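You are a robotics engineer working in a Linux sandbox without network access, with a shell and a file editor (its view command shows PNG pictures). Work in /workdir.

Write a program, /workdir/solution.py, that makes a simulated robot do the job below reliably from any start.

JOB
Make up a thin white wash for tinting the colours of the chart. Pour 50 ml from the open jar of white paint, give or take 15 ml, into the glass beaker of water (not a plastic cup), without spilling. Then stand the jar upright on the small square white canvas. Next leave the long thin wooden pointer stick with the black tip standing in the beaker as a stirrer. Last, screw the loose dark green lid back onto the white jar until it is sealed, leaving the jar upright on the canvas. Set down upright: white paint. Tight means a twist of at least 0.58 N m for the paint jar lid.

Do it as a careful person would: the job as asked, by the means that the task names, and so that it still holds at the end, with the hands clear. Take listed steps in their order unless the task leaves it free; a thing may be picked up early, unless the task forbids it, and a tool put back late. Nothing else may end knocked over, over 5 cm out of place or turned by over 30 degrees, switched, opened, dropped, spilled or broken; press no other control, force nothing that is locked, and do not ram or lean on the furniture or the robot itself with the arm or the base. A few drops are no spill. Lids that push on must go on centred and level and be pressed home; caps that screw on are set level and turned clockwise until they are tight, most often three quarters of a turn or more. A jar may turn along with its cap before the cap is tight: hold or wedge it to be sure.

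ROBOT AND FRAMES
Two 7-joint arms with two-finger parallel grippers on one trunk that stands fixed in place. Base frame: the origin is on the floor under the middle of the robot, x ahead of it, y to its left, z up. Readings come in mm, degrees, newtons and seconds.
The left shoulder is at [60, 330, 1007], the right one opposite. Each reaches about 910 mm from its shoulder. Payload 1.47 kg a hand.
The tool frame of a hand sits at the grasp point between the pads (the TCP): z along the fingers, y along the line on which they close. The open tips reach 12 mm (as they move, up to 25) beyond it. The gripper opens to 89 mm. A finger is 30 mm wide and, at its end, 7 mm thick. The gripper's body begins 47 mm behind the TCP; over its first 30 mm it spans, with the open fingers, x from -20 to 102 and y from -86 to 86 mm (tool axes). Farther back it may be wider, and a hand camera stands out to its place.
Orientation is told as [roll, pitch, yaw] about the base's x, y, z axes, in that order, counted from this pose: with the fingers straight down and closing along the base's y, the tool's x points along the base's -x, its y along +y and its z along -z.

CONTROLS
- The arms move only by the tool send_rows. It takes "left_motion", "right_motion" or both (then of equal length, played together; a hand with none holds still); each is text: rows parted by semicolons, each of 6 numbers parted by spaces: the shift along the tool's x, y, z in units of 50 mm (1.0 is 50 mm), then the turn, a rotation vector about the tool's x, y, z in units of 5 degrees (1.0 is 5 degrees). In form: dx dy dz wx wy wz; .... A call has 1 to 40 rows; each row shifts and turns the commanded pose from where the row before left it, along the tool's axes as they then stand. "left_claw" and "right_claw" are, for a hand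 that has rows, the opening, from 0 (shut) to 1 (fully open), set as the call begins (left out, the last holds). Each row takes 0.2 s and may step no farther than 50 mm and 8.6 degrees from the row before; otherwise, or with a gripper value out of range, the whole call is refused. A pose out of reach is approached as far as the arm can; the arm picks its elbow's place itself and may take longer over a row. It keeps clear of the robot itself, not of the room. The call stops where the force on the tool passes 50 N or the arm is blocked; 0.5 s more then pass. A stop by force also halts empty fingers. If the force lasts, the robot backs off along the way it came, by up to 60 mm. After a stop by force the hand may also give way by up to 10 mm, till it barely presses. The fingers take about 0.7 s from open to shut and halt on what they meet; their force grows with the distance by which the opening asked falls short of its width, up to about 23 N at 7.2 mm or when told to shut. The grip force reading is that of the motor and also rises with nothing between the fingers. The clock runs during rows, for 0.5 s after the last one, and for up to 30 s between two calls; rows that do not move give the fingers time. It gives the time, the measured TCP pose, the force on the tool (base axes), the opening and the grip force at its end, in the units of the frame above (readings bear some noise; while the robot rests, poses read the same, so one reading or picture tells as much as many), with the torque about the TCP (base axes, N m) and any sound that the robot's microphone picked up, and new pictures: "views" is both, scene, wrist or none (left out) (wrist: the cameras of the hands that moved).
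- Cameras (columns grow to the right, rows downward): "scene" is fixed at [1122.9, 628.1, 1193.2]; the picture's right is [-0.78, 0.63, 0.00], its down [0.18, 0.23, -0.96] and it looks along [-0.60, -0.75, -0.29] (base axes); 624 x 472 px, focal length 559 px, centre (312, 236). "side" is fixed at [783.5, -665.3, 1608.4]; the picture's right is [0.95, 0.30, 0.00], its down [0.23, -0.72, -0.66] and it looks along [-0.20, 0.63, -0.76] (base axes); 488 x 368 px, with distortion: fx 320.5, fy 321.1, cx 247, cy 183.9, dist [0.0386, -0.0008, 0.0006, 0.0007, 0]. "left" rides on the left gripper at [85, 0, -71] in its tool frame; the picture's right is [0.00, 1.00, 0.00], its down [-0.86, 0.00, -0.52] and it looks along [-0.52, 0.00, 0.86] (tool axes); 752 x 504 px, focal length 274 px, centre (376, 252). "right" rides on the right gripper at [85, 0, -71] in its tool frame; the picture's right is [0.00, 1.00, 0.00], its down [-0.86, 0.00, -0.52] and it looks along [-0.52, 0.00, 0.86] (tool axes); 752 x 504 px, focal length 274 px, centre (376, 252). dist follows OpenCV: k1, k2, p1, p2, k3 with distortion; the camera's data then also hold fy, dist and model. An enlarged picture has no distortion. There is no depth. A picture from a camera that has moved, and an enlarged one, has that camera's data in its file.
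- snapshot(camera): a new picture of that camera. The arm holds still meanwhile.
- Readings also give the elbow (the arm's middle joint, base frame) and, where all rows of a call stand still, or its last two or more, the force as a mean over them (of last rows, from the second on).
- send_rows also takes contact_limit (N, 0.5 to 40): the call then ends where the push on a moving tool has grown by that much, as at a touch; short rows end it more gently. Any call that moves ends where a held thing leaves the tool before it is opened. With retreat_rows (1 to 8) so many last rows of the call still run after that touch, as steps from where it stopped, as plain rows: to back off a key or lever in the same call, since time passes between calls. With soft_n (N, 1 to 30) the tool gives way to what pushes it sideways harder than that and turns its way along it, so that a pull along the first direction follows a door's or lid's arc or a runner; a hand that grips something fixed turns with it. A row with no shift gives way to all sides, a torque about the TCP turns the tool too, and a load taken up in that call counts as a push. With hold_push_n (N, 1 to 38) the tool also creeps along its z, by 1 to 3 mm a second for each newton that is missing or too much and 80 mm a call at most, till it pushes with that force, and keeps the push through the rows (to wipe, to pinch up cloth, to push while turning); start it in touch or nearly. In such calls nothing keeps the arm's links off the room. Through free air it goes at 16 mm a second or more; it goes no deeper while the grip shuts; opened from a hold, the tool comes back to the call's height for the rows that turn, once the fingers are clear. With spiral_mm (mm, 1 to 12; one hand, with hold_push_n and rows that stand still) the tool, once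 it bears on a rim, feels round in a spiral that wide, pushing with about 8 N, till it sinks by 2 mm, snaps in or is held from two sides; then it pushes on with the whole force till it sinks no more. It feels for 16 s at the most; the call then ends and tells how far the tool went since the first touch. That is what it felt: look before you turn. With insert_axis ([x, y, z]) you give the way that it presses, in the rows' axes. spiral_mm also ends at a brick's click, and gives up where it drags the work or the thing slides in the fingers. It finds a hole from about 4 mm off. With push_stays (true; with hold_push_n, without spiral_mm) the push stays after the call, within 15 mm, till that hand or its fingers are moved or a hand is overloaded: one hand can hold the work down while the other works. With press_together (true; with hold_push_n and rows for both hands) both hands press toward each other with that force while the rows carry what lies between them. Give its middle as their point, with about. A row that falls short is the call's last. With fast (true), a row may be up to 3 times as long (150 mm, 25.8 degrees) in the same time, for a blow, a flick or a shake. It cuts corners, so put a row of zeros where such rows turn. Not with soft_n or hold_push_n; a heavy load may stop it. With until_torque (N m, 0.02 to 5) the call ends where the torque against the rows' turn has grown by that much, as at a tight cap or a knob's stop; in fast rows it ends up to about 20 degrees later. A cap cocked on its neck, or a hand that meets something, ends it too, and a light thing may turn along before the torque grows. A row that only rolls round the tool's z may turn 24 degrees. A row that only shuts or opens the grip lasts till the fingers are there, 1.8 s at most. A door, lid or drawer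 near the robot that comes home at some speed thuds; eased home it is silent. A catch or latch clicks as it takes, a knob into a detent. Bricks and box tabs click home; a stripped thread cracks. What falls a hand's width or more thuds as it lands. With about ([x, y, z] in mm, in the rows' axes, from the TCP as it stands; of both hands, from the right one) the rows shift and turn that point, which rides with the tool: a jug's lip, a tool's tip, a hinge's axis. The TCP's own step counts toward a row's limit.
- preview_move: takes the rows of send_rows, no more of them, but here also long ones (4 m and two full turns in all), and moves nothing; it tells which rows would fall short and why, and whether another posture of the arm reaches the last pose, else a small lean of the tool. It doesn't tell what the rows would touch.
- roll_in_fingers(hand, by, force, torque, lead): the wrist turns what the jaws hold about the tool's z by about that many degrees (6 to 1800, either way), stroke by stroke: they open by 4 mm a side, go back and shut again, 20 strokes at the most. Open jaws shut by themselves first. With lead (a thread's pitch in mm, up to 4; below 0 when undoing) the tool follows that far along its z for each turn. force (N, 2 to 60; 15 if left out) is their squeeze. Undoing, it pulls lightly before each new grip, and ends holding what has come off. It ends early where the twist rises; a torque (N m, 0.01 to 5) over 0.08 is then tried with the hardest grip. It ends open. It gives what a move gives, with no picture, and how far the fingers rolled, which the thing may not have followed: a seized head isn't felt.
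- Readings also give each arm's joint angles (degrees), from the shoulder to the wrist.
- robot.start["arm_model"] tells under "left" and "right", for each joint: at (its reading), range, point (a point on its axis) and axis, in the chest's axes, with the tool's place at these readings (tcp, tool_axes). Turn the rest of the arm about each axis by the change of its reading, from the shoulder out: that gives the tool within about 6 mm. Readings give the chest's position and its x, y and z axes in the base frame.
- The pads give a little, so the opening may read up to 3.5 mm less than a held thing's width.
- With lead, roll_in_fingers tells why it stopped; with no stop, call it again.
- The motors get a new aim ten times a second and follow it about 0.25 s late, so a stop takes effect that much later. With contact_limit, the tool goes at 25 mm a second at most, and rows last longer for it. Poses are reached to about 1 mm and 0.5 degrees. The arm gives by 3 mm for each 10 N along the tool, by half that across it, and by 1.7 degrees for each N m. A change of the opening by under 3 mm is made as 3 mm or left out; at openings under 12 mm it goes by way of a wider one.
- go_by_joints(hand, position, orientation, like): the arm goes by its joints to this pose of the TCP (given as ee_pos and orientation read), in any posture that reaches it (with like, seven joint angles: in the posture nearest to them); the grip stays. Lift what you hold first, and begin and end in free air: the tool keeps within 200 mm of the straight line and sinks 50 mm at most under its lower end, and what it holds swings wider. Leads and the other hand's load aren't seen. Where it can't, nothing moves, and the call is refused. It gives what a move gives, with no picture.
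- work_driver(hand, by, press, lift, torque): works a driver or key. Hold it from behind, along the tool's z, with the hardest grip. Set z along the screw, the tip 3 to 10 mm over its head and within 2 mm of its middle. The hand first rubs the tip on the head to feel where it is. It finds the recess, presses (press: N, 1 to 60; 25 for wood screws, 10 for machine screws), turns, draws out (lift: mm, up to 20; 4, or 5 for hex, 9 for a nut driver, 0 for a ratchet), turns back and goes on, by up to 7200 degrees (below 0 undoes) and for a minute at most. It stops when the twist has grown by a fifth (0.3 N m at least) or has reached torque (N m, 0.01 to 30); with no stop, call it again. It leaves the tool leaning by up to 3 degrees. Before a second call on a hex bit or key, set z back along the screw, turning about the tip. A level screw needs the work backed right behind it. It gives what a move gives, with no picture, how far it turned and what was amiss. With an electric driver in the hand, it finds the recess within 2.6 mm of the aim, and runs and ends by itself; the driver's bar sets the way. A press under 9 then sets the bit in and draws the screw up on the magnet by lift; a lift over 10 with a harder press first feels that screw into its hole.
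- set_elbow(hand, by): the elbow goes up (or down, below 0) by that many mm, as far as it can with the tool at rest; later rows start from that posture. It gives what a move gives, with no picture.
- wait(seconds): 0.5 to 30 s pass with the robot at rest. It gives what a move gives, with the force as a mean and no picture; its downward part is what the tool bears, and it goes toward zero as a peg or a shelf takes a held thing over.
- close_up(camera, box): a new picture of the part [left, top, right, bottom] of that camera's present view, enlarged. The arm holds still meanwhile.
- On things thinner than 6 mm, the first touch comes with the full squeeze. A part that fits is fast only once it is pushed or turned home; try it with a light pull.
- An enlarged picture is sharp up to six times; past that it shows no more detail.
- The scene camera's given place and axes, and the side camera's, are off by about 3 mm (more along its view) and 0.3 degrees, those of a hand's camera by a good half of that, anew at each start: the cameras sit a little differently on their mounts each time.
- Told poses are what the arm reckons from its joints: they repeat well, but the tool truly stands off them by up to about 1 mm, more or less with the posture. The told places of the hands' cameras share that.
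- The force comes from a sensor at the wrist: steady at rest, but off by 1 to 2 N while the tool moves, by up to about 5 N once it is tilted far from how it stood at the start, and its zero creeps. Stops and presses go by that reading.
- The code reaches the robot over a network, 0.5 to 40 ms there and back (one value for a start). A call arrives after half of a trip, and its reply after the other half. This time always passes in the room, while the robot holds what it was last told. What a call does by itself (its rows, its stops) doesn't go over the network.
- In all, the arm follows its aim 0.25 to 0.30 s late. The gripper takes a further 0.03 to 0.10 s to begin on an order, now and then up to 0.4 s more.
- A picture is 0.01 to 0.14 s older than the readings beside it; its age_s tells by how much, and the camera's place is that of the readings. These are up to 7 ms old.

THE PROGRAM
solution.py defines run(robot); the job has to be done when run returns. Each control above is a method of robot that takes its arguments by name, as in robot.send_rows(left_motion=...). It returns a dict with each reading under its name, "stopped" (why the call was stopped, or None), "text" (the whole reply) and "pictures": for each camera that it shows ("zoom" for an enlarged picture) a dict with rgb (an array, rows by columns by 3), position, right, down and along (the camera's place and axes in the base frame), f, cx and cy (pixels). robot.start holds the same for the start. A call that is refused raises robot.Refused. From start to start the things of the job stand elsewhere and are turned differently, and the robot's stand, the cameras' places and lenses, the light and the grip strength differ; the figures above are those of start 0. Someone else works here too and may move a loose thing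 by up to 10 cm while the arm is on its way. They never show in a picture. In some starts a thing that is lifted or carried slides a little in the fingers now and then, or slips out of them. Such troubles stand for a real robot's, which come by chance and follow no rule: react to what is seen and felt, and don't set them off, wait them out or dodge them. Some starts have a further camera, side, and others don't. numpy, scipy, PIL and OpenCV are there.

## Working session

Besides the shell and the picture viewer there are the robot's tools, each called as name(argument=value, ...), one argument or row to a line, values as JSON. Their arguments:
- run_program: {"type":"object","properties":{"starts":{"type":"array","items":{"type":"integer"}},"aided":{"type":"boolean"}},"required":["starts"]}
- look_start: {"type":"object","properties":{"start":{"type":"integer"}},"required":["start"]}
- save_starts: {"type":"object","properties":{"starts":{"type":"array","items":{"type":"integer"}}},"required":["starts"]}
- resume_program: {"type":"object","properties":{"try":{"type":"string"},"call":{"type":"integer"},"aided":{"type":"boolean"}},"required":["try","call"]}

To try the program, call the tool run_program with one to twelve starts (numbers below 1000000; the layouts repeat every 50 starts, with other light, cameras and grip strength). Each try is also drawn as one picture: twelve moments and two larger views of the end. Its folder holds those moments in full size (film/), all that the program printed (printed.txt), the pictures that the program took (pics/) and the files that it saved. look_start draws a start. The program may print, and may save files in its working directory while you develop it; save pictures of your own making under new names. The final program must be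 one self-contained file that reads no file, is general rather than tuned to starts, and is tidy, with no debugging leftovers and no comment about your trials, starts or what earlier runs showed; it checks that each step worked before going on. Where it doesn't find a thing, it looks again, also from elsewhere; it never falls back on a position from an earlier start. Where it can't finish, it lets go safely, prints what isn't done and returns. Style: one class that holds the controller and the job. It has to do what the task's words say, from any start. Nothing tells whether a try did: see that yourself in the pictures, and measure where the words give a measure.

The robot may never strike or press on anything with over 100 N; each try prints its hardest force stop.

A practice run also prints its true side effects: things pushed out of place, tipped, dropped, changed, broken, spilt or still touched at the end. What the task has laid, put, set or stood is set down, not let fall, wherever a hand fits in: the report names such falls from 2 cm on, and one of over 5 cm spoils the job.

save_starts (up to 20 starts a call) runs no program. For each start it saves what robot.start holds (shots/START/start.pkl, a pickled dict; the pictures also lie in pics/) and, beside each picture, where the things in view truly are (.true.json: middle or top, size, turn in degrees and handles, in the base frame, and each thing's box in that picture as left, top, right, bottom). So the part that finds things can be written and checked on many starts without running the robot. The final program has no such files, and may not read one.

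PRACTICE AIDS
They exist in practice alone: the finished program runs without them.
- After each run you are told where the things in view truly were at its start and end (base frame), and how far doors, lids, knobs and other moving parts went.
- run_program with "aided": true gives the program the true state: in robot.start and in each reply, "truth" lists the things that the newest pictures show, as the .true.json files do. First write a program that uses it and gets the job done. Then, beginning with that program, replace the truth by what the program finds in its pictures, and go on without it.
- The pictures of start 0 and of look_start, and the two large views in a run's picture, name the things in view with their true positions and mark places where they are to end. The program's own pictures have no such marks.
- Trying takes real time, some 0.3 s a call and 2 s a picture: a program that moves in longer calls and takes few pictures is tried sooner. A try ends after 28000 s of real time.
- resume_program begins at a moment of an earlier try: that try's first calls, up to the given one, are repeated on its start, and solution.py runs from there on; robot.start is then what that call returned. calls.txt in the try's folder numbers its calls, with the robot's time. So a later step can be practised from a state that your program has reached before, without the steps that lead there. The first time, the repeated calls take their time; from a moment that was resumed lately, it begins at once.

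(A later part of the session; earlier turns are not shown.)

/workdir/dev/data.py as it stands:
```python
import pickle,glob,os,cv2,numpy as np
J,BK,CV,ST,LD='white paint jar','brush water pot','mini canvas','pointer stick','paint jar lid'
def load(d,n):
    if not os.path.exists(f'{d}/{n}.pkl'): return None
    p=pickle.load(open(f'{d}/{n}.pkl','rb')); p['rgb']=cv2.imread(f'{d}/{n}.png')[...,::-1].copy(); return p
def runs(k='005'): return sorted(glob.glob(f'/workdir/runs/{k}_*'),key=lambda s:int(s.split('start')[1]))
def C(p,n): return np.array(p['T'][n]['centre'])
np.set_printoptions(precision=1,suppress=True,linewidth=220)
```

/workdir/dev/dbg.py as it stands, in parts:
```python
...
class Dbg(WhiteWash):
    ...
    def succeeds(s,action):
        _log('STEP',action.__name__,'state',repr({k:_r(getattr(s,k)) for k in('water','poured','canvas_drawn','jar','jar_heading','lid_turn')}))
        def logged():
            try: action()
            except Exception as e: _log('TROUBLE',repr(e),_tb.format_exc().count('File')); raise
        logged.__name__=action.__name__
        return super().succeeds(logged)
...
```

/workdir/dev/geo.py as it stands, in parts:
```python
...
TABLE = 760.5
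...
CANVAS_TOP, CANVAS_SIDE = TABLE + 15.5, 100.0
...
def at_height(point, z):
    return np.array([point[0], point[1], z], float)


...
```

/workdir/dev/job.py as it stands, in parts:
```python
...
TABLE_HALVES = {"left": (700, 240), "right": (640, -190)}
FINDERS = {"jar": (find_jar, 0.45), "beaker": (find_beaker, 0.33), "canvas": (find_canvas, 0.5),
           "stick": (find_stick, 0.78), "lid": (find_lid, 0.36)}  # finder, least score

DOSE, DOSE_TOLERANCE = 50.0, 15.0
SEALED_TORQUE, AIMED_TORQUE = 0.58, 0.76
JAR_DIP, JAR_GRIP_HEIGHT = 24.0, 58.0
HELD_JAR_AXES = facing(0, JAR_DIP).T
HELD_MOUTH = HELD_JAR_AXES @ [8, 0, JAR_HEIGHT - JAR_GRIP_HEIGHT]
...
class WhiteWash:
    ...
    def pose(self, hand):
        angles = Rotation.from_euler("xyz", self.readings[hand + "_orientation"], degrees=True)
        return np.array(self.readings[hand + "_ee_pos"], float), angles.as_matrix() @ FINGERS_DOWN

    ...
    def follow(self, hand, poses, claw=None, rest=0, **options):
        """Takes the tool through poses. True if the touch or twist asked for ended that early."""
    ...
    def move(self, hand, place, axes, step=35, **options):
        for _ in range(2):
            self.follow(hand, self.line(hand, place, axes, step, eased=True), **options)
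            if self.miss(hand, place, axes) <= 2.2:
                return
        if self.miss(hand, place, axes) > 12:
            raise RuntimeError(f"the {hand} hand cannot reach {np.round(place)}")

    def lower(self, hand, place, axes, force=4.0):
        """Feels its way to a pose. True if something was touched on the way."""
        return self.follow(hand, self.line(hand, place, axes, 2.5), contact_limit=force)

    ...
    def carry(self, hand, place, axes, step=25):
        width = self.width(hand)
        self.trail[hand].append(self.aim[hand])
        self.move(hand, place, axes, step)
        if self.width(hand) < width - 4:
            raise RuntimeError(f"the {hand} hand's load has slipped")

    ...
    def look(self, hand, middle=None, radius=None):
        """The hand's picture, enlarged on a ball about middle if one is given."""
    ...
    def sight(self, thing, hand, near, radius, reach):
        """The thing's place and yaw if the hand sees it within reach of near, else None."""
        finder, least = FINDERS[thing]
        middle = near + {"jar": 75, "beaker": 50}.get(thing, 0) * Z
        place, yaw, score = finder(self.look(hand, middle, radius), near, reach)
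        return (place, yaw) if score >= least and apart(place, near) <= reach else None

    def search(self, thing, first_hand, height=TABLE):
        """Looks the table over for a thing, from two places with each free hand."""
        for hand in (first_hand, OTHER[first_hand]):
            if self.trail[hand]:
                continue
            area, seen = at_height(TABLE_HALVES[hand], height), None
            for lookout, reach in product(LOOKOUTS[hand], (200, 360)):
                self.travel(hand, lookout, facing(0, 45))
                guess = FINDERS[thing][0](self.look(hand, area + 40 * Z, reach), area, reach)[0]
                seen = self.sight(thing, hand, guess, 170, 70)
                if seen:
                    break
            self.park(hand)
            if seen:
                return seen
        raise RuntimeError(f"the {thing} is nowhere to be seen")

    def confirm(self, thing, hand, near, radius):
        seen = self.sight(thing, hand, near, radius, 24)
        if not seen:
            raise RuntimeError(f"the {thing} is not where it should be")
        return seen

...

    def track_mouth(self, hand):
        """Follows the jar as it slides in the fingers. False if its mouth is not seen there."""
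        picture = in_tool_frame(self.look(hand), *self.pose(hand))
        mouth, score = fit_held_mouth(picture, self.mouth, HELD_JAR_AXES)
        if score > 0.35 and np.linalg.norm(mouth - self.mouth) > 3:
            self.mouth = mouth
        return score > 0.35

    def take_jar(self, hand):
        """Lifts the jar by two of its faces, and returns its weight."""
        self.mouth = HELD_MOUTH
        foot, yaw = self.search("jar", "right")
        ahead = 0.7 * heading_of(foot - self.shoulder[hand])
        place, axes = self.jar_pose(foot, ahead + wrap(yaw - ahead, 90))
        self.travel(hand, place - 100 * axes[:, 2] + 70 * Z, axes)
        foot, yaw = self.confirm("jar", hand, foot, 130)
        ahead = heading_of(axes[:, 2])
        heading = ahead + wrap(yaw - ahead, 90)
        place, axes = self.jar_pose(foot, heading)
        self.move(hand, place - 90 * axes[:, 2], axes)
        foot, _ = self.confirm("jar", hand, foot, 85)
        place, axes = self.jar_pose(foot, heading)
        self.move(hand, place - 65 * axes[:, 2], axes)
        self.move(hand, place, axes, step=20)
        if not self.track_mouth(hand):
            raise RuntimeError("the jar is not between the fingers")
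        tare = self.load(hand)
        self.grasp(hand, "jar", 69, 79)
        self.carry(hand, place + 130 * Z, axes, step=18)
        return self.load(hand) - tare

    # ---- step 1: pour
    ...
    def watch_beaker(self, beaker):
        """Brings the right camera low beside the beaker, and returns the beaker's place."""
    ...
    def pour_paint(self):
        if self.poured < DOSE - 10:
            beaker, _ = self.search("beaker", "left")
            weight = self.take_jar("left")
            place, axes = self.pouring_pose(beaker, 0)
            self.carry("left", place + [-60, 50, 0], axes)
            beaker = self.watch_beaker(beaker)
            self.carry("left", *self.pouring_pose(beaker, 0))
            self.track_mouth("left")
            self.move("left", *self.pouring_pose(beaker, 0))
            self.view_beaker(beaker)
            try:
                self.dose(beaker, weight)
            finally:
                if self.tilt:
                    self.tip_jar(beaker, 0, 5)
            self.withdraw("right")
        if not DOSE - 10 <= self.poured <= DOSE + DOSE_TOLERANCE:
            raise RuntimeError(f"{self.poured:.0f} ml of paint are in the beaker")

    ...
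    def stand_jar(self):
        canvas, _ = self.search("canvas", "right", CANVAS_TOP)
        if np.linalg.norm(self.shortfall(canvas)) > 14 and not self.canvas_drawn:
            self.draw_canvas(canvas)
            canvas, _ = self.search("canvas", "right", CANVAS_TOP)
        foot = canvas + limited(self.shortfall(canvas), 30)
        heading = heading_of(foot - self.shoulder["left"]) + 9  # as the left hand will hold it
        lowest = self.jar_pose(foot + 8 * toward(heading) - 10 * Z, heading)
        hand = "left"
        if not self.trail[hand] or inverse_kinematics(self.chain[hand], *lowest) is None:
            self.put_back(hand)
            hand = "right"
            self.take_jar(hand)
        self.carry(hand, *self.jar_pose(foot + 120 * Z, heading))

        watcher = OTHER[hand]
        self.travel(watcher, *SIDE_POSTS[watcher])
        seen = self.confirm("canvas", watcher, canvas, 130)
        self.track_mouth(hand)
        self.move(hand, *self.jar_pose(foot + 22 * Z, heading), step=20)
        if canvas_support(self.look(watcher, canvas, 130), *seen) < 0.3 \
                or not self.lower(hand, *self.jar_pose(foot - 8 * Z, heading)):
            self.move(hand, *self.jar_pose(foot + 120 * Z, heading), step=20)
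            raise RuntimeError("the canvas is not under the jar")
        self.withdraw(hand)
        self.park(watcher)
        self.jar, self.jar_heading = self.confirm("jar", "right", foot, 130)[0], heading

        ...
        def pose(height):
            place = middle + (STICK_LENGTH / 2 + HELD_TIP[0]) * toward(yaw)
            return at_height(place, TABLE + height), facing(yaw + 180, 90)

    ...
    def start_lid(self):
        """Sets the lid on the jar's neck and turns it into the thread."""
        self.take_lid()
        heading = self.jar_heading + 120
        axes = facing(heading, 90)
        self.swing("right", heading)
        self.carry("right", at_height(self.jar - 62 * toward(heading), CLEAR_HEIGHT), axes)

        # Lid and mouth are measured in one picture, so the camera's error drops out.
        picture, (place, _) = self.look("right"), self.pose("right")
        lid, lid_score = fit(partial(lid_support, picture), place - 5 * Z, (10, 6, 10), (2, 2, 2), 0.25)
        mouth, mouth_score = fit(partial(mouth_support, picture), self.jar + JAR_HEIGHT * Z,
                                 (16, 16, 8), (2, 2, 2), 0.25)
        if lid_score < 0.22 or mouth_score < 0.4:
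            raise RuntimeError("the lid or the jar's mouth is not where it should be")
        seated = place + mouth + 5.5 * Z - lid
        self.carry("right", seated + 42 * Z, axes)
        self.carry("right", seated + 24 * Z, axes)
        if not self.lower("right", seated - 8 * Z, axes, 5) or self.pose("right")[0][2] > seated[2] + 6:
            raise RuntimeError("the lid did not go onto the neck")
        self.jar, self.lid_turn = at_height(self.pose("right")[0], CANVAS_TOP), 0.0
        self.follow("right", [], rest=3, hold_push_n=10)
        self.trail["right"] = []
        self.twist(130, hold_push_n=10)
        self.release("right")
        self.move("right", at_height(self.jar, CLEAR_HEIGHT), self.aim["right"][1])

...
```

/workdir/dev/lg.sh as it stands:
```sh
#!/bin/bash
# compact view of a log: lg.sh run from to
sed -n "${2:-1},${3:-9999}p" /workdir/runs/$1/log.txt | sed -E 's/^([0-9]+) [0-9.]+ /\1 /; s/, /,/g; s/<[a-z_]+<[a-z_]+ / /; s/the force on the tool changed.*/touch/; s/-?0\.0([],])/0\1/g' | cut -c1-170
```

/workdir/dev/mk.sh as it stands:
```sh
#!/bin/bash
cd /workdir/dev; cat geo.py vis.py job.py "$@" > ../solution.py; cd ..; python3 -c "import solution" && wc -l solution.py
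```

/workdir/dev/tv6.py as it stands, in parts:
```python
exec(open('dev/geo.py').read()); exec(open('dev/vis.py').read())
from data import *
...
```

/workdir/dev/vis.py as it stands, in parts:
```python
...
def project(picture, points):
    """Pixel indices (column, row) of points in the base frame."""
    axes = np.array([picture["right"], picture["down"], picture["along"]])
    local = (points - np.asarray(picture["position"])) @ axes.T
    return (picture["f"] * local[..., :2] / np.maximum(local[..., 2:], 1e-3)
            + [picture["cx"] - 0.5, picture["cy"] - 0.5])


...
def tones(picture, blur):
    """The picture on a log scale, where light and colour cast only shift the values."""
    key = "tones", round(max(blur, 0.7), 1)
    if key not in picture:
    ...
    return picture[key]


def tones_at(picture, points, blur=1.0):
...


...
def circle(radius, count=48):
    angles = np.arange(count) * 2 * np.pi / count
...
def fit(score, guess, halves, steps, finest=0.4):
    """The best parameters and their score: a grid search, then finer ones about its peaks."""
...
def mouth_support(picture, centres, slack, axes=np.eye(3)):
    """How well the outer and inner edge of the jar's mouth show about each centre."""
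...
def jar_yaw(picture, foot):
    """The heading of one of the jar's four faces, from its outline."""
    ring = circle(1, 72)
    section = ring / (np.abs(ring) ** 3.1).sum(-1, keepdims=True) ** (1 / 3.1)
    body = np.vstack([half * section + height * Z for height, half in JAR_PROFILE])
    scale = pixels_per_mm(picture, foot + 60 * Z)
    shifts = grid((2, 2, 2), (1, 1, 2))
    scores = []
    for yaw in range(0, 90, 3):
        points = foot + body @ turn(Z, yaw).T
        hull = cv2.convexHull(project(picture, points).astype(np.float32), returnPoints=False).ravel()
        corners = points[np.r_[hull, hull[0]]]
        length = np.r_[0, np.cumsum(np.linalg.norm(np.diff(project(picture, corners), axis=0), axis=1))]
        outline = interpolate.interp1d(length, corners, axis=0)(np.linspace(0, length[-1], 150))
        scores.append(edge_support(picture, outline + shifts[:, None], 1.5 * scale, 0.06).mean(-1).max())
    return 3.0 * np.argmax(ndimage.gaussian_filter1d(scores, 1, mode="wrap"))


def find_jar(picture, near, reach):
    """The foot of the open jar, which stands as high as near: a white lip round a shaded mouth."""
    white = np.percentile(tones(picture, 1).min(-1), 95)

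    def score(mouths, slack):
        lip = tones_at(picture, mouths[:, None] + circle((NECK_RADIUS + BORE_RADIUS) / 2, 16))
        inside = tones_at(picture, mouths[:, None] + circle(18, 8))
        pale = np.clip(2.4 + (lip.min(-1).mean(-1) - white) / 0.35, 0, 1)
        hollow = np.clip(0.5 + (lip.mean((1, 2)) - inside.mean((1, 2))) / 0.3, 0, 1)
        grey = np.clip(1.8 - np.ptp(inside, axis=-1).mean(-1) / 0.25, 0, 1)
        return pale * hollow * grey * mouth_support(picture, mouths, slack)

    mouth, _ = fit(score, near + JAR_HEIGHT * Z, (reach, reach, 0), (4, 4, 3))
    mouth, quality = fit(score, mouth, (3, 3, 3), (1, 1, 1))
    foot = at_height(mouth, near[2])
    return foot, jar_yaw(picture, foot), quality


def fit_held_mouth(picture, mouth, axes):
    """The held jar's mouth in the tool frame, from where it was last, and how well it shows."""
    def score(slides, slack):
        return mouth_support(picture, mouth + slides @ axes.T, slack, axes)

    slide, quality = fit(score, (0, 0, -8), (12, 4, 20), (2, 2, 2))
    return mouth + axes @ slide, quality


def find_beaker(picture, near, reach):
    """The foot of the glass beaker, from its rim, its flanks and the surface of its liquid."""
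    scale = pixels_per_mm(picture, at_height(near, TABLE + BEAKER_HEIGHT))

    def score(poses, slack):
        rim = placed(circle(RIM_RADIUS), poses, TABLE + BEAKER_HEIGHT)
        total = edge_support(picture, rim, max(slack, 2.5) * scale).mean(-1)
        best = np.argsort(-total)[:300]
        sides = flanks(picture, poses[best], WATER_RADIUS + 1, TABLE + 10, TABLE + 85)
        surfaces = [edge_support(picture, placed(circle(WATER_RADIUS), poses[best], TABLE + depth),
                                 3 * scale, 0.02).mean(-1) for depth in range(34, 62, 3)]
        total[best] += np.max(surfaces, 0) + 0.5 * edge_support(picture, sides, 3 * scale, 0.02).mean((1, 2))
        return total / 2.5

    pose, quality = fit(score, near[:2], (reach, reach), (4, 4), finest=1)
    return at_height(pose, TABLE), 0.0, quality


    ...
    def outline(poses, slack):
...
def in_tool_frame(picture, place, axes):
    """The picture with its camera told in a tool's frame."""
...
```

View /workdir/v/a.png

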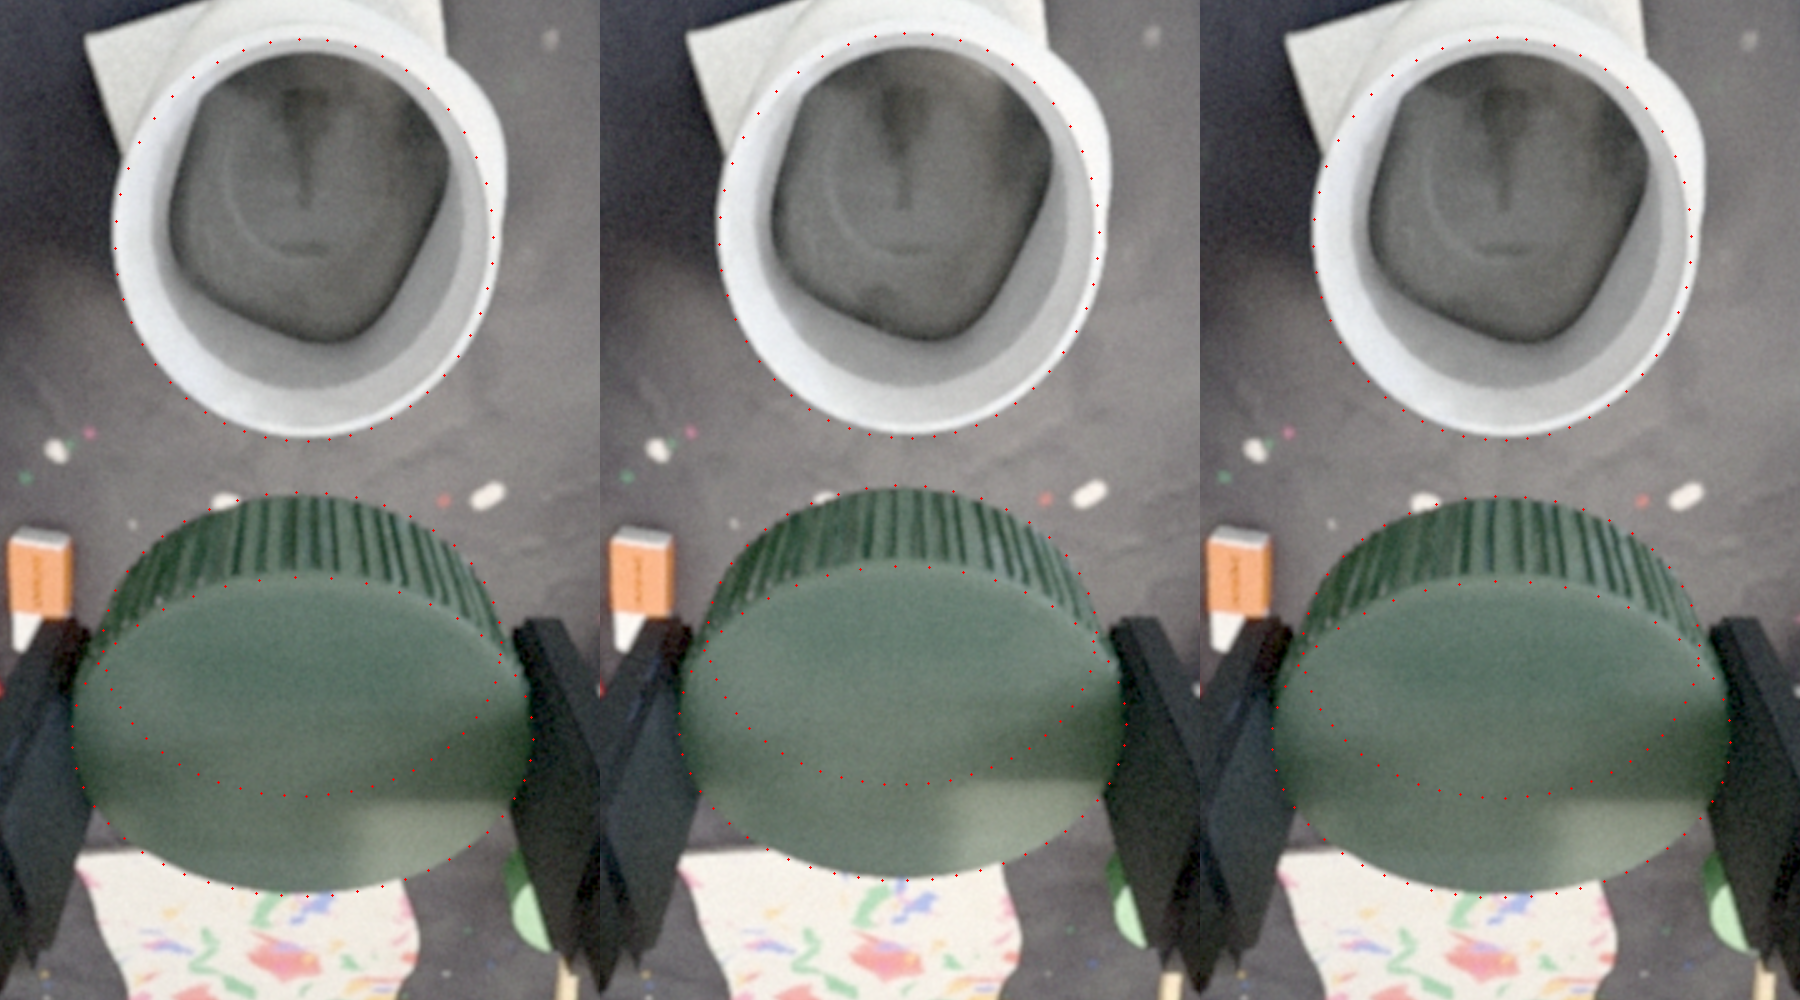

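View /workdir/v/b.png

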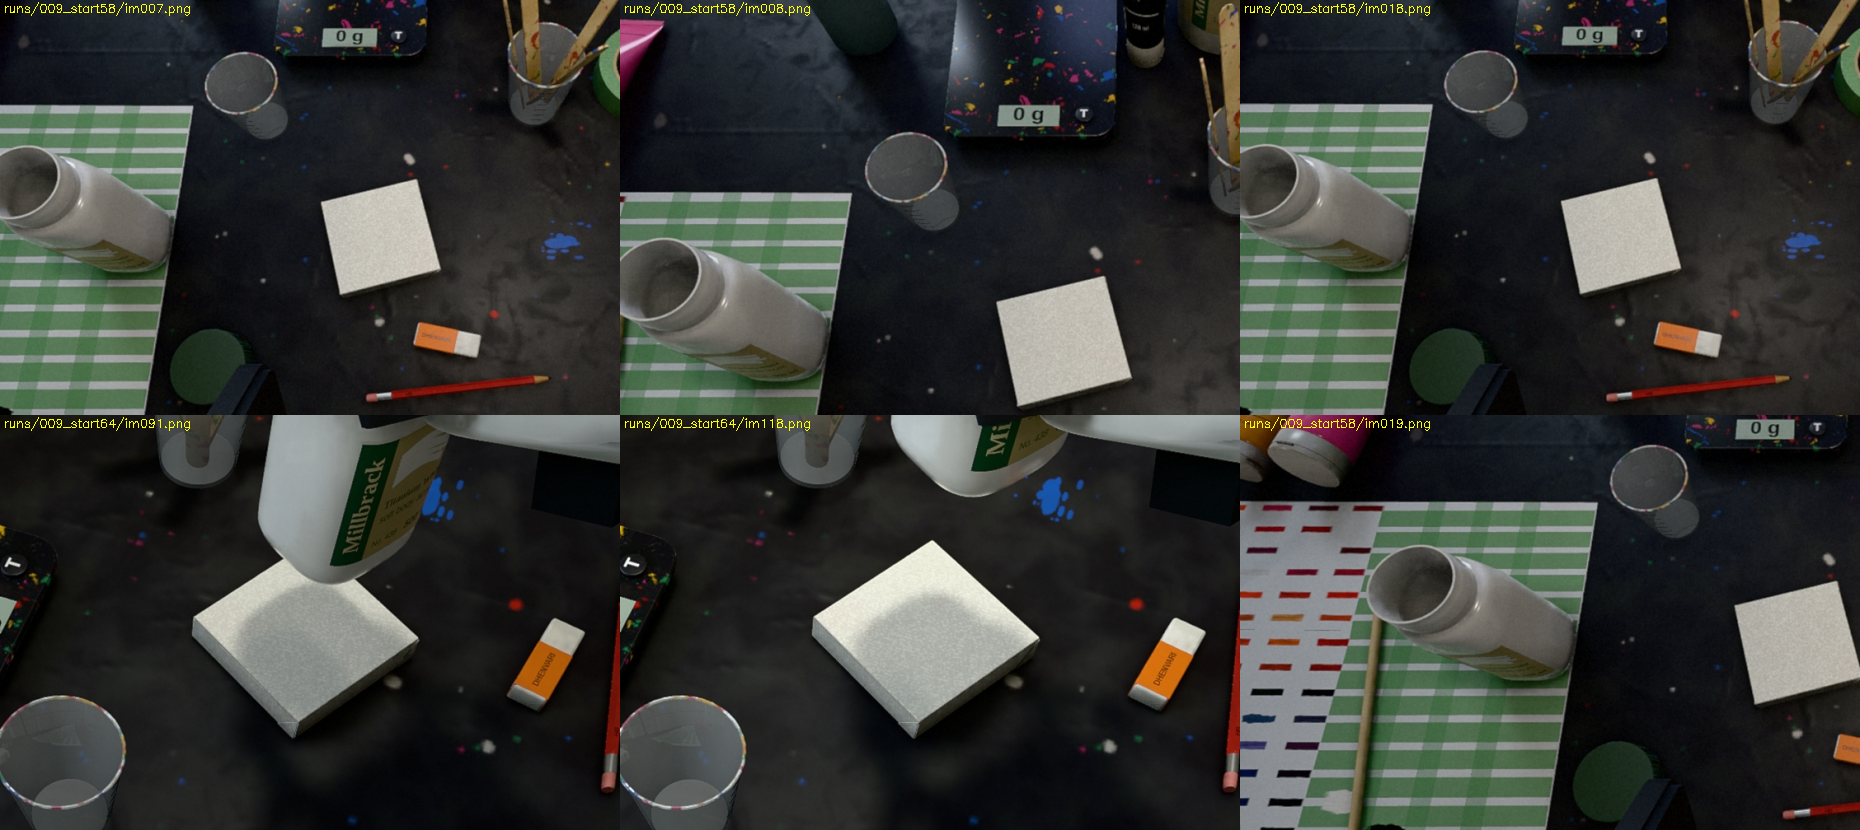

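```bash
cd /workdir && awk '$1>=84 && $1<=96 || $1>=114 && $1<=123' runs/009_start64/log.txt | sed -E 's/, /,/g' | cut -c1-160; for s in 58 60 64; do echo $s $(grep fit_held_mouth runs/009_start$s/log.txt | sed -E 's/^([0-9]+) .*-> \(\[(.*)\].*/\1:\2/; s/, /,/g; s/\.[0-9]//g'); done; grep -E "find_lid|overturned|TROUBLE" runs/009_start{58,64}/log.txt -h | sed -E 's/, /,/g' | cut -c1-130
```

```text
84 102.6   SEE fit_held_mouth ('#84',[65.8,0.0,-20.6],'h0/d24') -> ([66.0,-0.8,-20.1],0.64) 0.2s
86 105.1 grasp<take_jar<stand_jar R [656.1,-2.3,819.1] h-6/d24 j [51,60,-4,88,75,-49,-33] F [0.0,-0.7,2.2] [0.05,-0.03,0.16] w 73.6
87 107.7 move<carry<take_jar R [656.1,-3.4,948.2] h-6/d24 j [50,44,-2,88,87,-48,-55] F [-0.3,-0.9,-2.3] [0.05,-0.02,0.12] w 73.2
89 112.1 move<carry<stand_jar R [705.1,-285.0,953.3] h-34/d24 j [34,41,-11,94,94,-47,-52] F [-0.2,-1.3,-2.6] [0.03,-0.05,0.16] w 73.2
90 115.2 travel<stand_jar L [680.4,109.8,1070.3] h-70/d42 j [6,18,3,91,51,56,-86] F [0.0,0.3,-0.7] [-0.1,0.0,-0.01] w 88.8
91 115.2   SEE find_canvas ('#91',[712.0,-289.0,776.0],24) -> ([715.8,-287.5,776.0],-32.0,0.49) 0.1s
91 115.2 TROUBLE RuntimeError('the canvas is not where it should be') 3
91 115.2 STEP clear_hands state {'water': 40.0,'poured': 50.85,'canvas_drawn': False,'jar': None,'jar_heading': None,'lid_turn': 0.0}
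92 116.1 release<withdraw<put_back L [680.1,110.0,1070.3] h-70/d42 j [6,18,3,91,51,56,-86] F [-0.1,0.6,-0.7] [-0.12,-0.01,-0.01] w 88.8
93 119.1 travel<park<withdraw L [470.2,249.4,1079.7] h0/d45 j [13,-41,0,153,-22,26,30] F [0.1,0.5,-0.4] [-0.05,0.0,-0.04] w 88.8
94 122.5 move<put_back<clear_hands R [655.4,-2.7,947.9] h-6/d24 j [50,44,-1,88,87,-48,-54] F [-0.1,-1.0,-2.2] [0.05,0.0,0.13] w 73.2
95 129.5 lower<put_back<clear_hands R [655.4,-2.6,873.0] h-6/d24 j [52,52,-4,90,80,-48,-40] F [-0.2,-0.9,0.0] [-0.02,-0.03,0.12] w 73.2
95 129.5   TEXT ["stopped in row 33 (right hand): the force on the tool changed by as much as was asked; the commanded pose now lies on the row's line,as far al
96 130.5 release<withdraw<put_back R [655.4,-2.6,873.0] h-6/d24 j [52,52,-4,90,80,-48,-40] F [-0.4,-0.9,0.0] [0.04,-0.03,0.12] w 88.8
114 151.5 move<carry<take_jar R [655.3,-5.0,948.4] h-6/d24 j [50,44,-2,88,87,-48,-54] F [-0.4,-1.1,-2.6] [0.04,-0.05,0.15] w 73.6
116 156.0 move<carry<stand_jar R [705.9,-284.8,953.6] h-35/d24 j [34,42,-11,93,94,-48,-52] F [-0.1,-0.9,-2.2] [0.04,0.0,0.09] w 73.6
117 159.0 travel<stand_jar L [680.5,109.9,1070.0] h-70/d42 j [7,18,2,91,51,56,-86] F [0.1,0.4,-0.7] [-0.12,0.0,-0.01] w 88.8
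118 159.0   SEE find_canvas ('#118',[712.8,-289.0,776.0],24) -> ([715.8,-287.5,776.0],-32.0,0.64) 0.1s
119 159.0   SEE fit_held_mouth ('#119',[65.8,0.0,-20.6],'h0/d24') -> ([62.2,3.0,-17.0],0.67) 0.2s
120 161.4 move<stand_jar R [706.5,-281.5,860.0] h-35/d24 j [35,53,-12,94,86,-47,-36] F [-0.1,-1.4,-2.6] [0.05,-0.04,0.16] w 73.6
121 161.4   SEE canvas_support ('#121',[715.8,-287.5,776.0],-32.0) -> 0.57 0.0s
122 164.3 lower<stand_jar R [705.8,-281.0,837.9] h-35/d24 j [35,56,-12,94,84,-47,-32] F [-0.2,-1.0,-1.4] [0.0,0.0,0.09] w 73.6
122 164.3   TEXT ["stopped in row 11 (right hand): the force on the tool changed by as much as was asked; the commanded pose now lies on the row's line,as far a
123 165.3 release<withdraw<stand_jar R [705.9,-281.0,838.0] h-35/d24 j [35,56,-12,94,84,-47,-32] F [-0.1,-1.1,-0.4] [0.02,-0.05,0.13] w 88.8
58 26:69,-0,-21 36:67,0,-24 42:67,0,-25 45:67,0,-24 48:67,0,-25 51:67,0,-24 54:67,0,-24 57:67,0,-24 60:67,0,-25 63:67,0,-25 66:67,-0,-25 69:67,0,-25 72:67,0,-25 75:67,0,-25 79:67,0,-24 92:66,0,-24
60 15:70,0,-24 25:69,0,-24 31:68,-0,-24 34:68,0,-24 37:68,0,-24 40:68,-0,-24 43:69,-0,-24 46:68,-0,-24 49:68,0,-25 52:68,-0,-24 55:68,0,-24 58:68,0,-24 61:68,0,-24 64:68,0,-24 67:68,-0,-24 71:68,-0,-24 83:63,0,-26
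64 15:67,0,-21 25:60,-0,-21 31:60,-0,-21 34:60,-0,-21 37:60,-0,-21 40:60,0,-21 43:60,-0,-21 46:60,-1,-21 49:60,-0,-21 52:60,-0,-21 55:60,-0,-21 59:60,-0,-21 84:66,-0,-20 111:66,-0,-20 119:62,3,-17
10 13.2 TROUBLE RuntimeError('the jar is not where it should be') 4
135 167.8   SEE find_lid ('#135',[624.8,-255.8,906.5],60) -> ([677.0,-195.2,906.5],0.0,0.02) 0.2s
138 167.8   SEE find_lid ('#138',[640.0,-190.0,781.5],200) -> ([490.8,-98.2,781.5],0.0,0.51) 0.4s
139 167.8   SEE find_lid ('#139',[490.8,-98.2,781.5],70) -> ([490.8,-98.2,781.5],0.0,0.49) 0.2s
141 171.8   SEE find_lid ('#141',[490.8,-98.2,781.5],24) -> ([490.0,-97.2,781.5],0.0,0.54) 0.1s
142 171.8   SEE lid_is_overturned ('#142',[490.0,-97.2,781.5]) -> False 0.1s
149 187.1 TROUBLE RuntimeError('stopped in row 9 (right hand): the held thing left the tool; the commanded pose is now the measure
155 195.5   SEE find_lid ('#155',[625.2,-255.5,906.5],60) -> ([678.0,-196.5,906.5],0.0,0.02) 0.2s
158 195.5   SEE find_lid ('#158',[640.0,-190.0,781.5],200) -> ([489.2,-94.2,781.5],0.0,0.44) 0.4s
159 195.5   SEE find_lid ('#159',[489.2,-94.2,781.5],70) -> ([488.8,-94.5,781.5],0.0,0.42) 0.2s
161 199.5   SEE find_lid ('#161',[488.8,-94.5,781.5],24) -> ([488.5,-93.5,781.5],0.0,0.55) 0.2s
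162 199.5   SEE lid_is_overturned ('#162',[488.5,-93.5,781.5]) -> False 0.0s
183 241.3   SEE find_lid ('#183',[625.8,-254.2,906.5],24) -> ([629.0,-254.0,906.5],0.0,0.54) 0.1s
210 284.6   SEE find_lid ('#210',[625.8,-254.2,906.5],24) -> ([628.6,-254.7,906.5],0.0,0.83) 0.1s
91 115.2 TROUBLE RuntimeError('the canvas is not where it should be') 3
160 230.0   SEE find_lid ('#160',[712.2,-289.8,906.5],60) -> ([754.0,-227.0,906.5],0.0,0.06) 0.2s
163 230.0   SEE find_lid ('#163',[640.0,-190.0,781.5],200) -> ([538.8,-103.0,781.5],0.0,0.71) 0.4s
164 230.0   SEE find_lid ('#164',[538.8,-103.0,781.5],70) -> ([538.8,-102.8,781.5],0.0,0.67) 0.2s
166 234.6   SEE find_lid ('#166',[538.8,-102.8,781.5],24) -> ([541.8,-100.5,781.5],0.0,0.54) 0.1s
167 234.6   SEE lid_is_overturned ('#167',[541.8,-100.5,781.5]) -> False 0.0s
176 255.5 TROUBLE RuntimeError('stopped in row 7 (right hand): the held thing left the tool; the commanded pose is now the measure
180 259.8   SEE find_lid ('#180',[712.8,-289.5,906.5],60) -> ([754.5,-226.2,906.5],0.0,0.05) 0.2s
183 259.8   SEE find_lid ('#183',[640.0,-190.0,781.5],200) -> ([540.5,-102.5,781.5],0.0,0.7) 0.3s
184 259.8   SEE find_lid ('#184',[540.5,-102.5,781.5],70) -> ([540.5,-102.8,781.5],0.0,0.67) 0.1s
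186 263.7   SEE find_lid ('#186',[540.5,-102.8,781.5],24) -> ([543.8,-101.0,781.5],0.0,0.58) 0.1s
187 263.7   SEE lid_is_overturned ('#187',[543.8,-101.0,781.5]) -> False 0.0s
208 306.6   SEE find_lid ('#208',[714.1,-288.0,906.5],24) -> ([715.8,-290.0,906.5],0.0,0.6) 0.1s
234 349.3   SEE find_lid ('#234',[714.1,-288.0,906.5],24) -> ([711.8,-292.0,906.5],0.0,0.9) 0.1s
```

```bash
cd /workdir && cat > dev/p2.py <<'E'
def plan(w):
    place,axes=w.aim['right']; c=at_height((688.0,-209.2),0)
    for off in ((1,-.6),(0,2.5),(-3,0),(2.5,2.5),(0,0)):
        p=c+[*off,0]
        w.move('right',at_height(w.aim['right'][0],940),axes); w.move('right',p+933*Z,axes,rest=1)
        w.lower('right',p+900*Z,axes,5)
        w.succeeds(lambda: w.follow('right',[],rest=3,hold_push_n=10,spiral_mm=4))
        print(w.readings['text'][:0],[l for l in w.readings['text'].split('\n') if not l.startswith(('left','right','chest','t:'))])
    w.move('right',at_height(w.aim['right'][0],950),axes)
E
bash dev/mk.sh dbg.py p2.py
```

```text
1127 solution.py
```

resume_program(
  try="009_start60",
  call=145,
)

```text
start 60: the program ran to its end; ended at 306 s after 28 calls; force stops 0; side effects: jar white/cap is still touched; picture: runs/010_start60/film.png
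truly, at the start (base frame, mm): white paint jar middle [670.0, -50.0, 824.0], turned -90.0 degrees; brush water pot middle [758.0, 227.0, 809.0], turned 30.0 degrees; mini canvas middle [686.0, -205.0, 768.0], turned 12.0 degrees; pointer stick middle [606.0, 94.0, 765.0], turned 8.0 degrees; masking tape strip middle [486.0, 25.0, 761.0], turned -90.0 degrees; masking tape strip middle [511.0, 25.0, 761.0], turned -90.0 degrees; masking tape strip middle [536.0, 25.0, 761.0], turned -90.0 degrees; taped chart of green mixes middle [584.0, 191.0, 761.0], turned -90.0 degrees; paint jar lid middle [540.0, -150.0, 771.0], turned -90.0 degrees; masking tape strip middle [561.0, 25.0, 761.0], turned -90.0 degrees; masking tape strip middle [586.0, 25.0, 761.0], turned -90.0 degrees; masking tape strip middle [612.0, 25.0, 761.0], turned -90.0 degrees
truly, at the end (base frame, mm): white paint jar middle [687.0, -208.0, 881.0], turned -113.0 degrees; brush water pot middle [757.0, 227.0, 809.0], turned 30.0 degrees; mini canvas middle [687.0, -205.0, 768.0], turned 12.0 degrees; pointer stick middle [806.0, 227.0, 883.0], turned 179.0 degrees; paint jar lid middle [687.0, -209.0, 939.0], turned 171.0 degrees; mixing cup middle [810.0, -170.0, 791.0], turned -90.0 degrees; long tape strip middle [653.0, -19.0, 761.0], turned -90.0 degrees; eraser middle [565.0, -370.0, 766.0], turned -102.0 degrees; paint scale tare button middle [904.0, -315.0, 779.0], slid to -0.0 (shut 0.0, open 2.0); masking tape strip middle [688.0, 26.0, 761.0], turned -90.0 degrees; masking tape strip middle [662.0, 25.0, 761.0], turned -90.0 degrees; pencil middle [520.0, -380.0, 764.0], turned -84.0 degrees; masking tape strip middle [713.0, 26.0, 761.0], turned -90.0 degrees; masking tape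 strip middle [637.0, 25.0, 761.0], turned -90.0 degrees; masking tape strip middle [737.0, 26.0, 761.0], turned -90.0 degrees; long tape strip middle [654.0, 31.0, 761.0], turned -90.0 degrees
truly, parts that move: ochre tube lid turns from 0 (shut) to 150 (open) degrees: -0 at the start, -0 to -0 on the way, -0 at the end; lemon tube lid turns from 0 (shut) to 150 (open) degrees: -0 at the start, -0 to -0 on the way, -0 at the end; magenta tube lid turns from 0 (shut) to 150 (open) degrees: 0 at the start, 0 to 0 on the way, 0 at the end; paint scale tare button slides from 0 (shut) to 2 (open) mm: -0 at the start, -0 to -0 on the way, -0 at the end
 ['the right tool went since the first touch: [3.5, 3.4, -2.5]']
 ['the right tool went since the first touch: [-0.6, 0.0, -0.4]']
 ['the right tool went since the first touch: [2.8, 2.0, -0.2]']
 ['the right tool went since the first touch: [2.4, 3.2, -0.8]']
 ['the right tool went since the first touch: [0.6, 0.8, -0.3]']
```

```bash
cd /workdir && bash dev/lg.sh 010_start60 | grep -v "STEP\|TEXT" | sed -E 's/ j \[[^]]*\]//'
```

```text
1 move R [688.8,-209.8,940.4] h88/d90 F [-0.1,-0.1,0.2] [0.02,-0.02,0] w 68.8
2 move R [688.6,-210.7,933.2] h88/d90 F [-0.3,0.2,-0.1] [-0.03,-0.03,0] w 68.8
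3 lower R [688.9,-210,921.1] h88/d90 F [-0.2,0,-0.3] [-0.01,-0.02,0.01] w 68.8
4  R [692.5,-206.4,908.3] h90/d90 F [-3.5,0.5,6.6] [0.14,0.15,0.04] w 68.5
5 move R [691.6,-208.2,931.0] h88/d89 F [-0.4,0,-4.5] [-0.02,0.01,0] w 68.5
6 move R [693.5,-206.2,943.8] h88/d89 F [-0.1,-0.2,-2.8] [0.02,-0.01,-0.01] w 68.5
7 move R [688.4,-207.3,933.2] h88/d90 F [0.2,0.1,-2.4] [-0.03,0.04,0.01] w 68.5
8 lower R [688.0,-207.3,908.7] h88/d90 F [0.2,0,-1.2] [0.01,-0.03,0] w 68.5
9  R [687.7,-207.4,908.0] h90/d90 F [0.3,0.5,5.9] [-0.09,0.08,-0.03] w 68.5
10 move R [686.4,-207.6,934.6] h87/d90 F [-0.1,-0.1,-1.6] [0.01,-0.03,0] w 68.5
11 move R [687.4,-206.7,939.2] h88/d89 F [0,-0.1,-3.1] [0.01,0.01,0] w 68.5
12 move R [685.0,-209.2,931.4] h88/d89 F [0.1,0,-2.8] [0,0.02,0] w 68.5
13 lower R [684.7,-209.2,909.0] h88/d89 F [0.1,-0.2,-2.2] [0.03,-0.02,0] w 68.5
14  R [688.1,-207.0,908.1] h91/d90 F [-1.8,-1.5,5.6] [0.11,0.06,0.02] w 68.5
15 move R [686.9,-206.8,934.1] h88/d90 F [-0.2,-0.2,-2.6] [0.04,-0.03,0] w 68.5
16 move R [688.3,-206.8,940.7] h88/d90 F [0.4,-0.4,-2.6] [0.07,0.05,0.01] w 68.5
17 move R [690.7,-205.9,933.4] h88/d90 F [0.1,-0.2,-2.3] [0.03,0.03,-0.01] w 68.5
18 lower R [690.9,-206.4,908.9] h88/d90 F [0.2,-0.4,-1.0] [0.11,-0.05,0] w 68.5
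19  R [693.7,-203.5,907.7] h91/d90 F [-2.6,0.4,4.4] [0.22,0.08,0.03] w 68.5
20 move R [694.2,-205.6,935.7] h88/d90 F [-0.4,-0.3,-2.0] [0.03,-0.06,0] w 68.5
21 move R [693.4,-203.7,939.5] h88/d90 F [-0.2,-0.4,-2.1] [0.03,0,0] w 68.5
22 move R [687.2,-209.1,932.2] h88/d90 F [-0.2,-0.4,-2.3] [0.06,-0.02,-0.02] w 68.5
23 lower R [688.2,-209.0,908.4] h88/d90 F [-0.1,-0.3,-1.1] [0.08,-0.04,-0.01] w 68.5
24  R [688.9,-208.3,907.3] h89/d89 F [1.5,1.7,4.6] [0.08,-0.06,-0.02] w 68.5
25 move R [687.2,-210.7,942.7] h89/d90 F [-0.2,0,-2.5] [0,-0.03,-0.01] w 68.5
26 move R [687.6,-209.0,950] h89/d90 F [-0.1,0,-2.4] [-0.01,0,-0.02] w 68.5
26 END real 339.22 turn 0.0
```

```bash
cd /workdir && cat > dev/tv9.py <<'E'
import sys; sys.path[:0]=['dev','.']
from data import *; from solution import *; import re
# shoulder tone of jar fits, and wide-range held-mouth fits
rows=[];H=[]
for d in runs('007')+runs('009'):
    L=open(d+'/log.txt').read()
    for n,foot,s in re.findall(r"find_jar \('#(\d+)'.*-> \((\[.*?\]), [-0-9.]+, ([0-9.]+)\)",L):
        p=load(d,'im%03d'%int(n)); f=np.array(eval(foot)); white=np.percentile(tones(p,1).min(-1),95)
        rows.append((round(float(tones_at(p,(f+95*Z+circle(33,16))[None]).min(-1).mean()-white),2),d[-7:],n,s))
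    for n,m,s in re.findall(r"fit_held_mouth \('#(\d+)'.*-> \((\[.*?\]), ([0-9.]+)\)",L):
        p=load(d,'im%03d'%int(n)); q=in_tool_frame(p,*p['pose'])
        sc=lambda sl,k: mouth_support(q,HELD_MOUTH+sl@HELD_JAR_AXES.T,k,HELD_JAR_AXES)
        sl,s2=fit(sc,(0,0,-26),(12,4,36),(2,2,2)); sl3,s3=fit(sc,(0,0,-44),(12,4,18),(2,2,2))
        H.append((np.linalg.norm(HELD_MOUTH+HELD_JAR_AXES@sl-eval(m)),float(s),s2,s3,s2-s3))
rows.sort(); print(len(rows),rows[:9])
H=np.array(H); np.set_printoptions(precision=2); print(len(H),'max',H.max(0),'min',H.min(0))
E
python3 dev/tv9.py
```

```text
155 [(-1.2, 'start58', '10', '0.0'), (-1.08, 'start58', '8', '0.64'), (-1.03, 'start58', '7', '0.68'), (-0.72, '_start3', '10', '0.84'), (-0.72, 'start56', '10', '0.86'), (-0.72, 'start59', '10', '0.85'), (-0.7, '_start5', '10', '0.84'), (-0.66, '_start5', '12', '0.84'), (-0.66, 'start54', '85', '0.8')]
216 max [0.08 0.75 0.75 0.32 0.58] min [0.   0.42 0.42 0.14 0.23]
```

```bash
cd /workdir && python3 - <<'E'
s=open('dev/vis.py').read()
s=s.replace('''    """The heading of one of the jar's four faces, from its outline."""''','''    """The heading of one of the jar's four faces, and how well its outline shows."""''')
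s=s.replace('''    return 3.0 * np.argmax(ndimage.gaussian_filter1d(scores, 1, mode="wrap"))
''','''    return 3.0 * np.argmax(ndimage.gaussian_filter1d(scores, 1, mode="wrap")), max(scores)
''')
s=s.replace('''        pale = np.clip(2.4 + (lip.min(-1).mean(-1) - white) / 0.35, 0, 1)
''','''        shoulder = tones_at(picture, mouths[:, None] + circle(33, 16) - 31 * Z)
        paleness = np.minimum(lip.min(-1).mean(-1), shoulder.min(-1).mean(-1) + 0.3) - white
        pale = np.clip(2.4 + paleness / 0.35, 0, 1)
''')
s=s.replace('''    return foot, jar_yaw(picture, foot), quality
''','''    yaw, outline = jar_yaw(picture, foot)
    return foot, yaw, quality * min(1, outline / 0.01)
''')
a=s.index('def fit_held_mouth'); b=s.index('def find_beaker')
s=s[:a]+'''def fit_held_mouth(picture, mouth, axes):
    """The held jar's mouth, which may have slid far down from where it belongs, and its score."""
    def score(slides, slack):
        return mouth_support(picture, mouth + slides @ axes.T, slack, axes)

    slide, quality = fit(score, (0, 0, -26), (12, 4, 36), (2, 2, 2))
    return mouth + axes @ slide, quality


'''+s[b:]
open('dev/vis.py','w').write(s)
E
bash dev/mk.sh; cat > dev/tv9.py <<'E'
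import sys; sys.path[:0]=['dev','.']
from data import *; from solution import *; import re
from multiprocessing import Pool
def job(d):
    L=open(d+'/log.txt').read(); T=[];F=[]; j0=None
    for n,foot,s in re.findall(r"find_jar \('#(\d+)'.*-> \((\[.*?\]), [-0-9.]+, ([0-9.]+)\)",L):
        if d.endswith('58') and int(n)<19: continue
        p=load(d,'im%03d'%int(n)); f,_,q=find_jar(p,np.array(eval(foot)),8); T.append((q,jar_yaw(p,f)[1]))
        if j0 is None: j0=f
    for n in re.findall(r"find_canvas \('#(\d+)', \[640",L)[:1]+re.findall(r"find_(?:stick|beaker) \('#(\d+)', \[700",L)[1:]:
        p=load(d,'im%03d'%int(n)); f,_,q=find_jar(p,at_height(p['args'][0],TABLE),300); F.append((round(q,2),round(float(jar_yaw(p,f)[1]),2),d[-7:],n,(f-j0).round().tolist()))
    return T,F
R=Pool(4).map(job,runs('007')+runs('009'))
T=np.array(sum([r[0] for r in R],[])); F=sum([r[1] for r in R],[])
np.set_printoptions(precision=2); print(np.sort(T[:,0])[:6],np.sort(T[:,1])[:10])
for f in sorted(F,reverse=True)[:8]: print(f)
E
python3 dev/tv9.py
```

```text
1051 solution.py
[0.64 0.65 0.7  0.7  0.71 0.71] [0.27 0.27 0.27 0.27 0.28 0.28 0.29 0.29 0.29 0.29]
(0.45, 0.03, 'start52', '72', [86.0, -154.0, 0.0])
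(0.36, 0.02, 'start60', '78', [81.0, -152.0, 0.0])
(0.32, 0.1, 'start52', '88', [40.0, 320.0, 0.0])
(0.3, 0.09, 'start52', '93', [48.0, 324.0, 0.0])
(0.28, 0.1, 'start59', '105', [53.0, 370.0, 0.0])
(0.27, 0.08, '_start3', '93', [42.0, 404.0, 0.0])
(0.26, 0.1, 'start59', '110', [53.0, 370.0, 0.0])
(0.25, 0.07, '_start3', '91', [41.0, 402.0, 0.0])
```

```bash
cd /workdir && python3 - <<'E'
s=open('dev/vis.py').read()
s=s.replace("min(1, outline / 0.01)","min(1, outline / 0.2)")
open('dev/vis.py','w').write(s)
s=open('dev/job.py').read()
def rep(a,b):
    global s
    assert s.count(a)==1,a
    s=s.replace(a,b)
rep('''
DOSE, DOSE_TOL''','''MID_HEIGHTS = {"jar": 75, "beaker": 50}

DOSE, DOSE_TOL''')
rep('''{"jar": 75, "beaker": 50}.get(thing, 0) * Z''','''MID_HEIGHTS.get(thing, 0) * Z''')
rep('''            area, seen = at_height(TABLE_HALVES[hand], height), None
''','''            area, rise = at_height(TABLE_HALVES[hand], height), MID_HEIGHTS.get(thing, 0)
''')
rep('''                guess = FINDERS[thing][0](self.look(hand, area + 40 * Z, reach), area, reach)[0]
                seen = self.sight(thing, hand, guess, 170, 70)
''','''                picture = self.look(hand, area + rise * Z, reach + rise)
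                seen = self.sight(thing, hand, FINDERS[thing][0](picture, area, reach)[0], 170, 70)
''')
a=s.index('    def track_mouth'); b=s.index('    def take_jar')
s=s[:a]+'''    def track_mouth(self, hand):
        """Follows the jar as it slides in the fingers."""
        picture = in_tool_frame(self.look(hand), *self.pose(hand))
        mouth, score = fit_held_mouth(picture, HELD_MOUTH, HELD_JAR_AXES)
        if score < 0.34:
            raise RuntimeError("the jar does not stand straight between the fingers")
        if np.linalg.norm(mouth - self.mouth) > 3:
            self.mouth = mouth
        if np.linalg.norm(mouth - HELD_MOUTH) > 24:
            raise RuntimeError("the jar has slid too far down in the fingers")

'''+s[b:]
rep('''        if not self.track_mouth(hand):
            raise RuntimeError("the jar is not between the fingers")
''','''        self.track_mouth(hand)
''')
rep('''        return self.load(hand) - tare
''','''        weight = self.load(hand) - tare
        self.track_mouth(hand)
        return weight
''')
rep('''            beaker = self.watch_beaker(beaker)
''','''            beaker = self.watch_beaker(beaker)
            self.track_mouth("left")
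''')
rep('''        seen = self.confirm("canvas", watcher, canvas, 130)
        self.track_mouth(hand)
''','''        self.track_mouth(hand)
        seen = self.confirm("canvas", watcher, canvas, 130)
''')
rep('''        self.carry("right", seated + 24 * Z, axes)
        if not self.lower("right", seated - 8 * Z, axes, 5) or self.pose("right")[0][2] > seated[2] + 6:
            raise RuntimeError("the lid did not go onto the neck")
        self.jar, self.lid_turn = at_height(self.pose("right")[0], CANVAS_TOP), 0.0
        self.follow("right", [], rest=3, hold_push_n=10)
        self.trail["right"] = []
''','''        for aim in (seated, *(seated + circle(1.7, 6))):
            self.move("right", aim + 23 * Z, axes, rest=1)
            if self.lower("right", aim - 10 * Z, axes, 6) and self.pose("right")[0][2] < aim[2] + 6:
                break
        else:
            raise RuntimeError("the lid did not go onto the neck")
        self.trail["right"] = []
        self.jar, self.lid_turn = at_height(self.pose("right")[0], CANVAS_TOP), 0.0
        self.follow("right", [], rest=3, hold_push_n=10)
''')
rep('"canvas": (find_canvas, 0.5)','"canvas": (find_canvas, 0.45)')
open('dev/job.py','w').write(s)
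E
bash dev/mk.sh dbg.py; cat > dev/lvv.py <<'E'
import sys; sys.path[:0]=['dev','.']
from data import *; from solution import *; import re
rows=[]
for d in runs(sys.argv[1]):
    if len(sys.argv)>2 and d.split('start')[1] not in sys.argv[2:]: continue
    ms=re.findall(r"read_level \('#(\d+)', .*?(\[.*?\])\) -> ([0-9.]+)",open(d+'/log.txt').read())
    col=[]
    for n,rim,lv in (ms[0],ms[-1]):
        p=load(d,'im%03d'%int(n)); rim=np.array(eval(rim)); im=p['rgb'][...,::-1].copy()
        for pts in (rim+circle(34.5,16),rim+(float(lv)-94)*Z+circle(32.85,16)):
            for u in project(p,pts): cv2.circle(im,tuple(np.round(u).astype(int)),1,(0,0,255),-1)
        c=project(p,rim-42*Z).astype(int); im=np.pad(im,((200,200),(200,200),(0,0)))[c[1]+10:c[1]+390,c[0]+50:c[0]+350].copy()
        cv2.putText(im,d.split('start')[1]+' '+lv,(4,14),0,.5,(0,255,255),1); col.append(im)
    rows.append(np.vstack(col))
cv2.imwrite('v/a.png',np.hstack(rows))
E
python3 dev/lvv.py 009 51 53 58 60 63 64
```

```text
1130 solution.py
```

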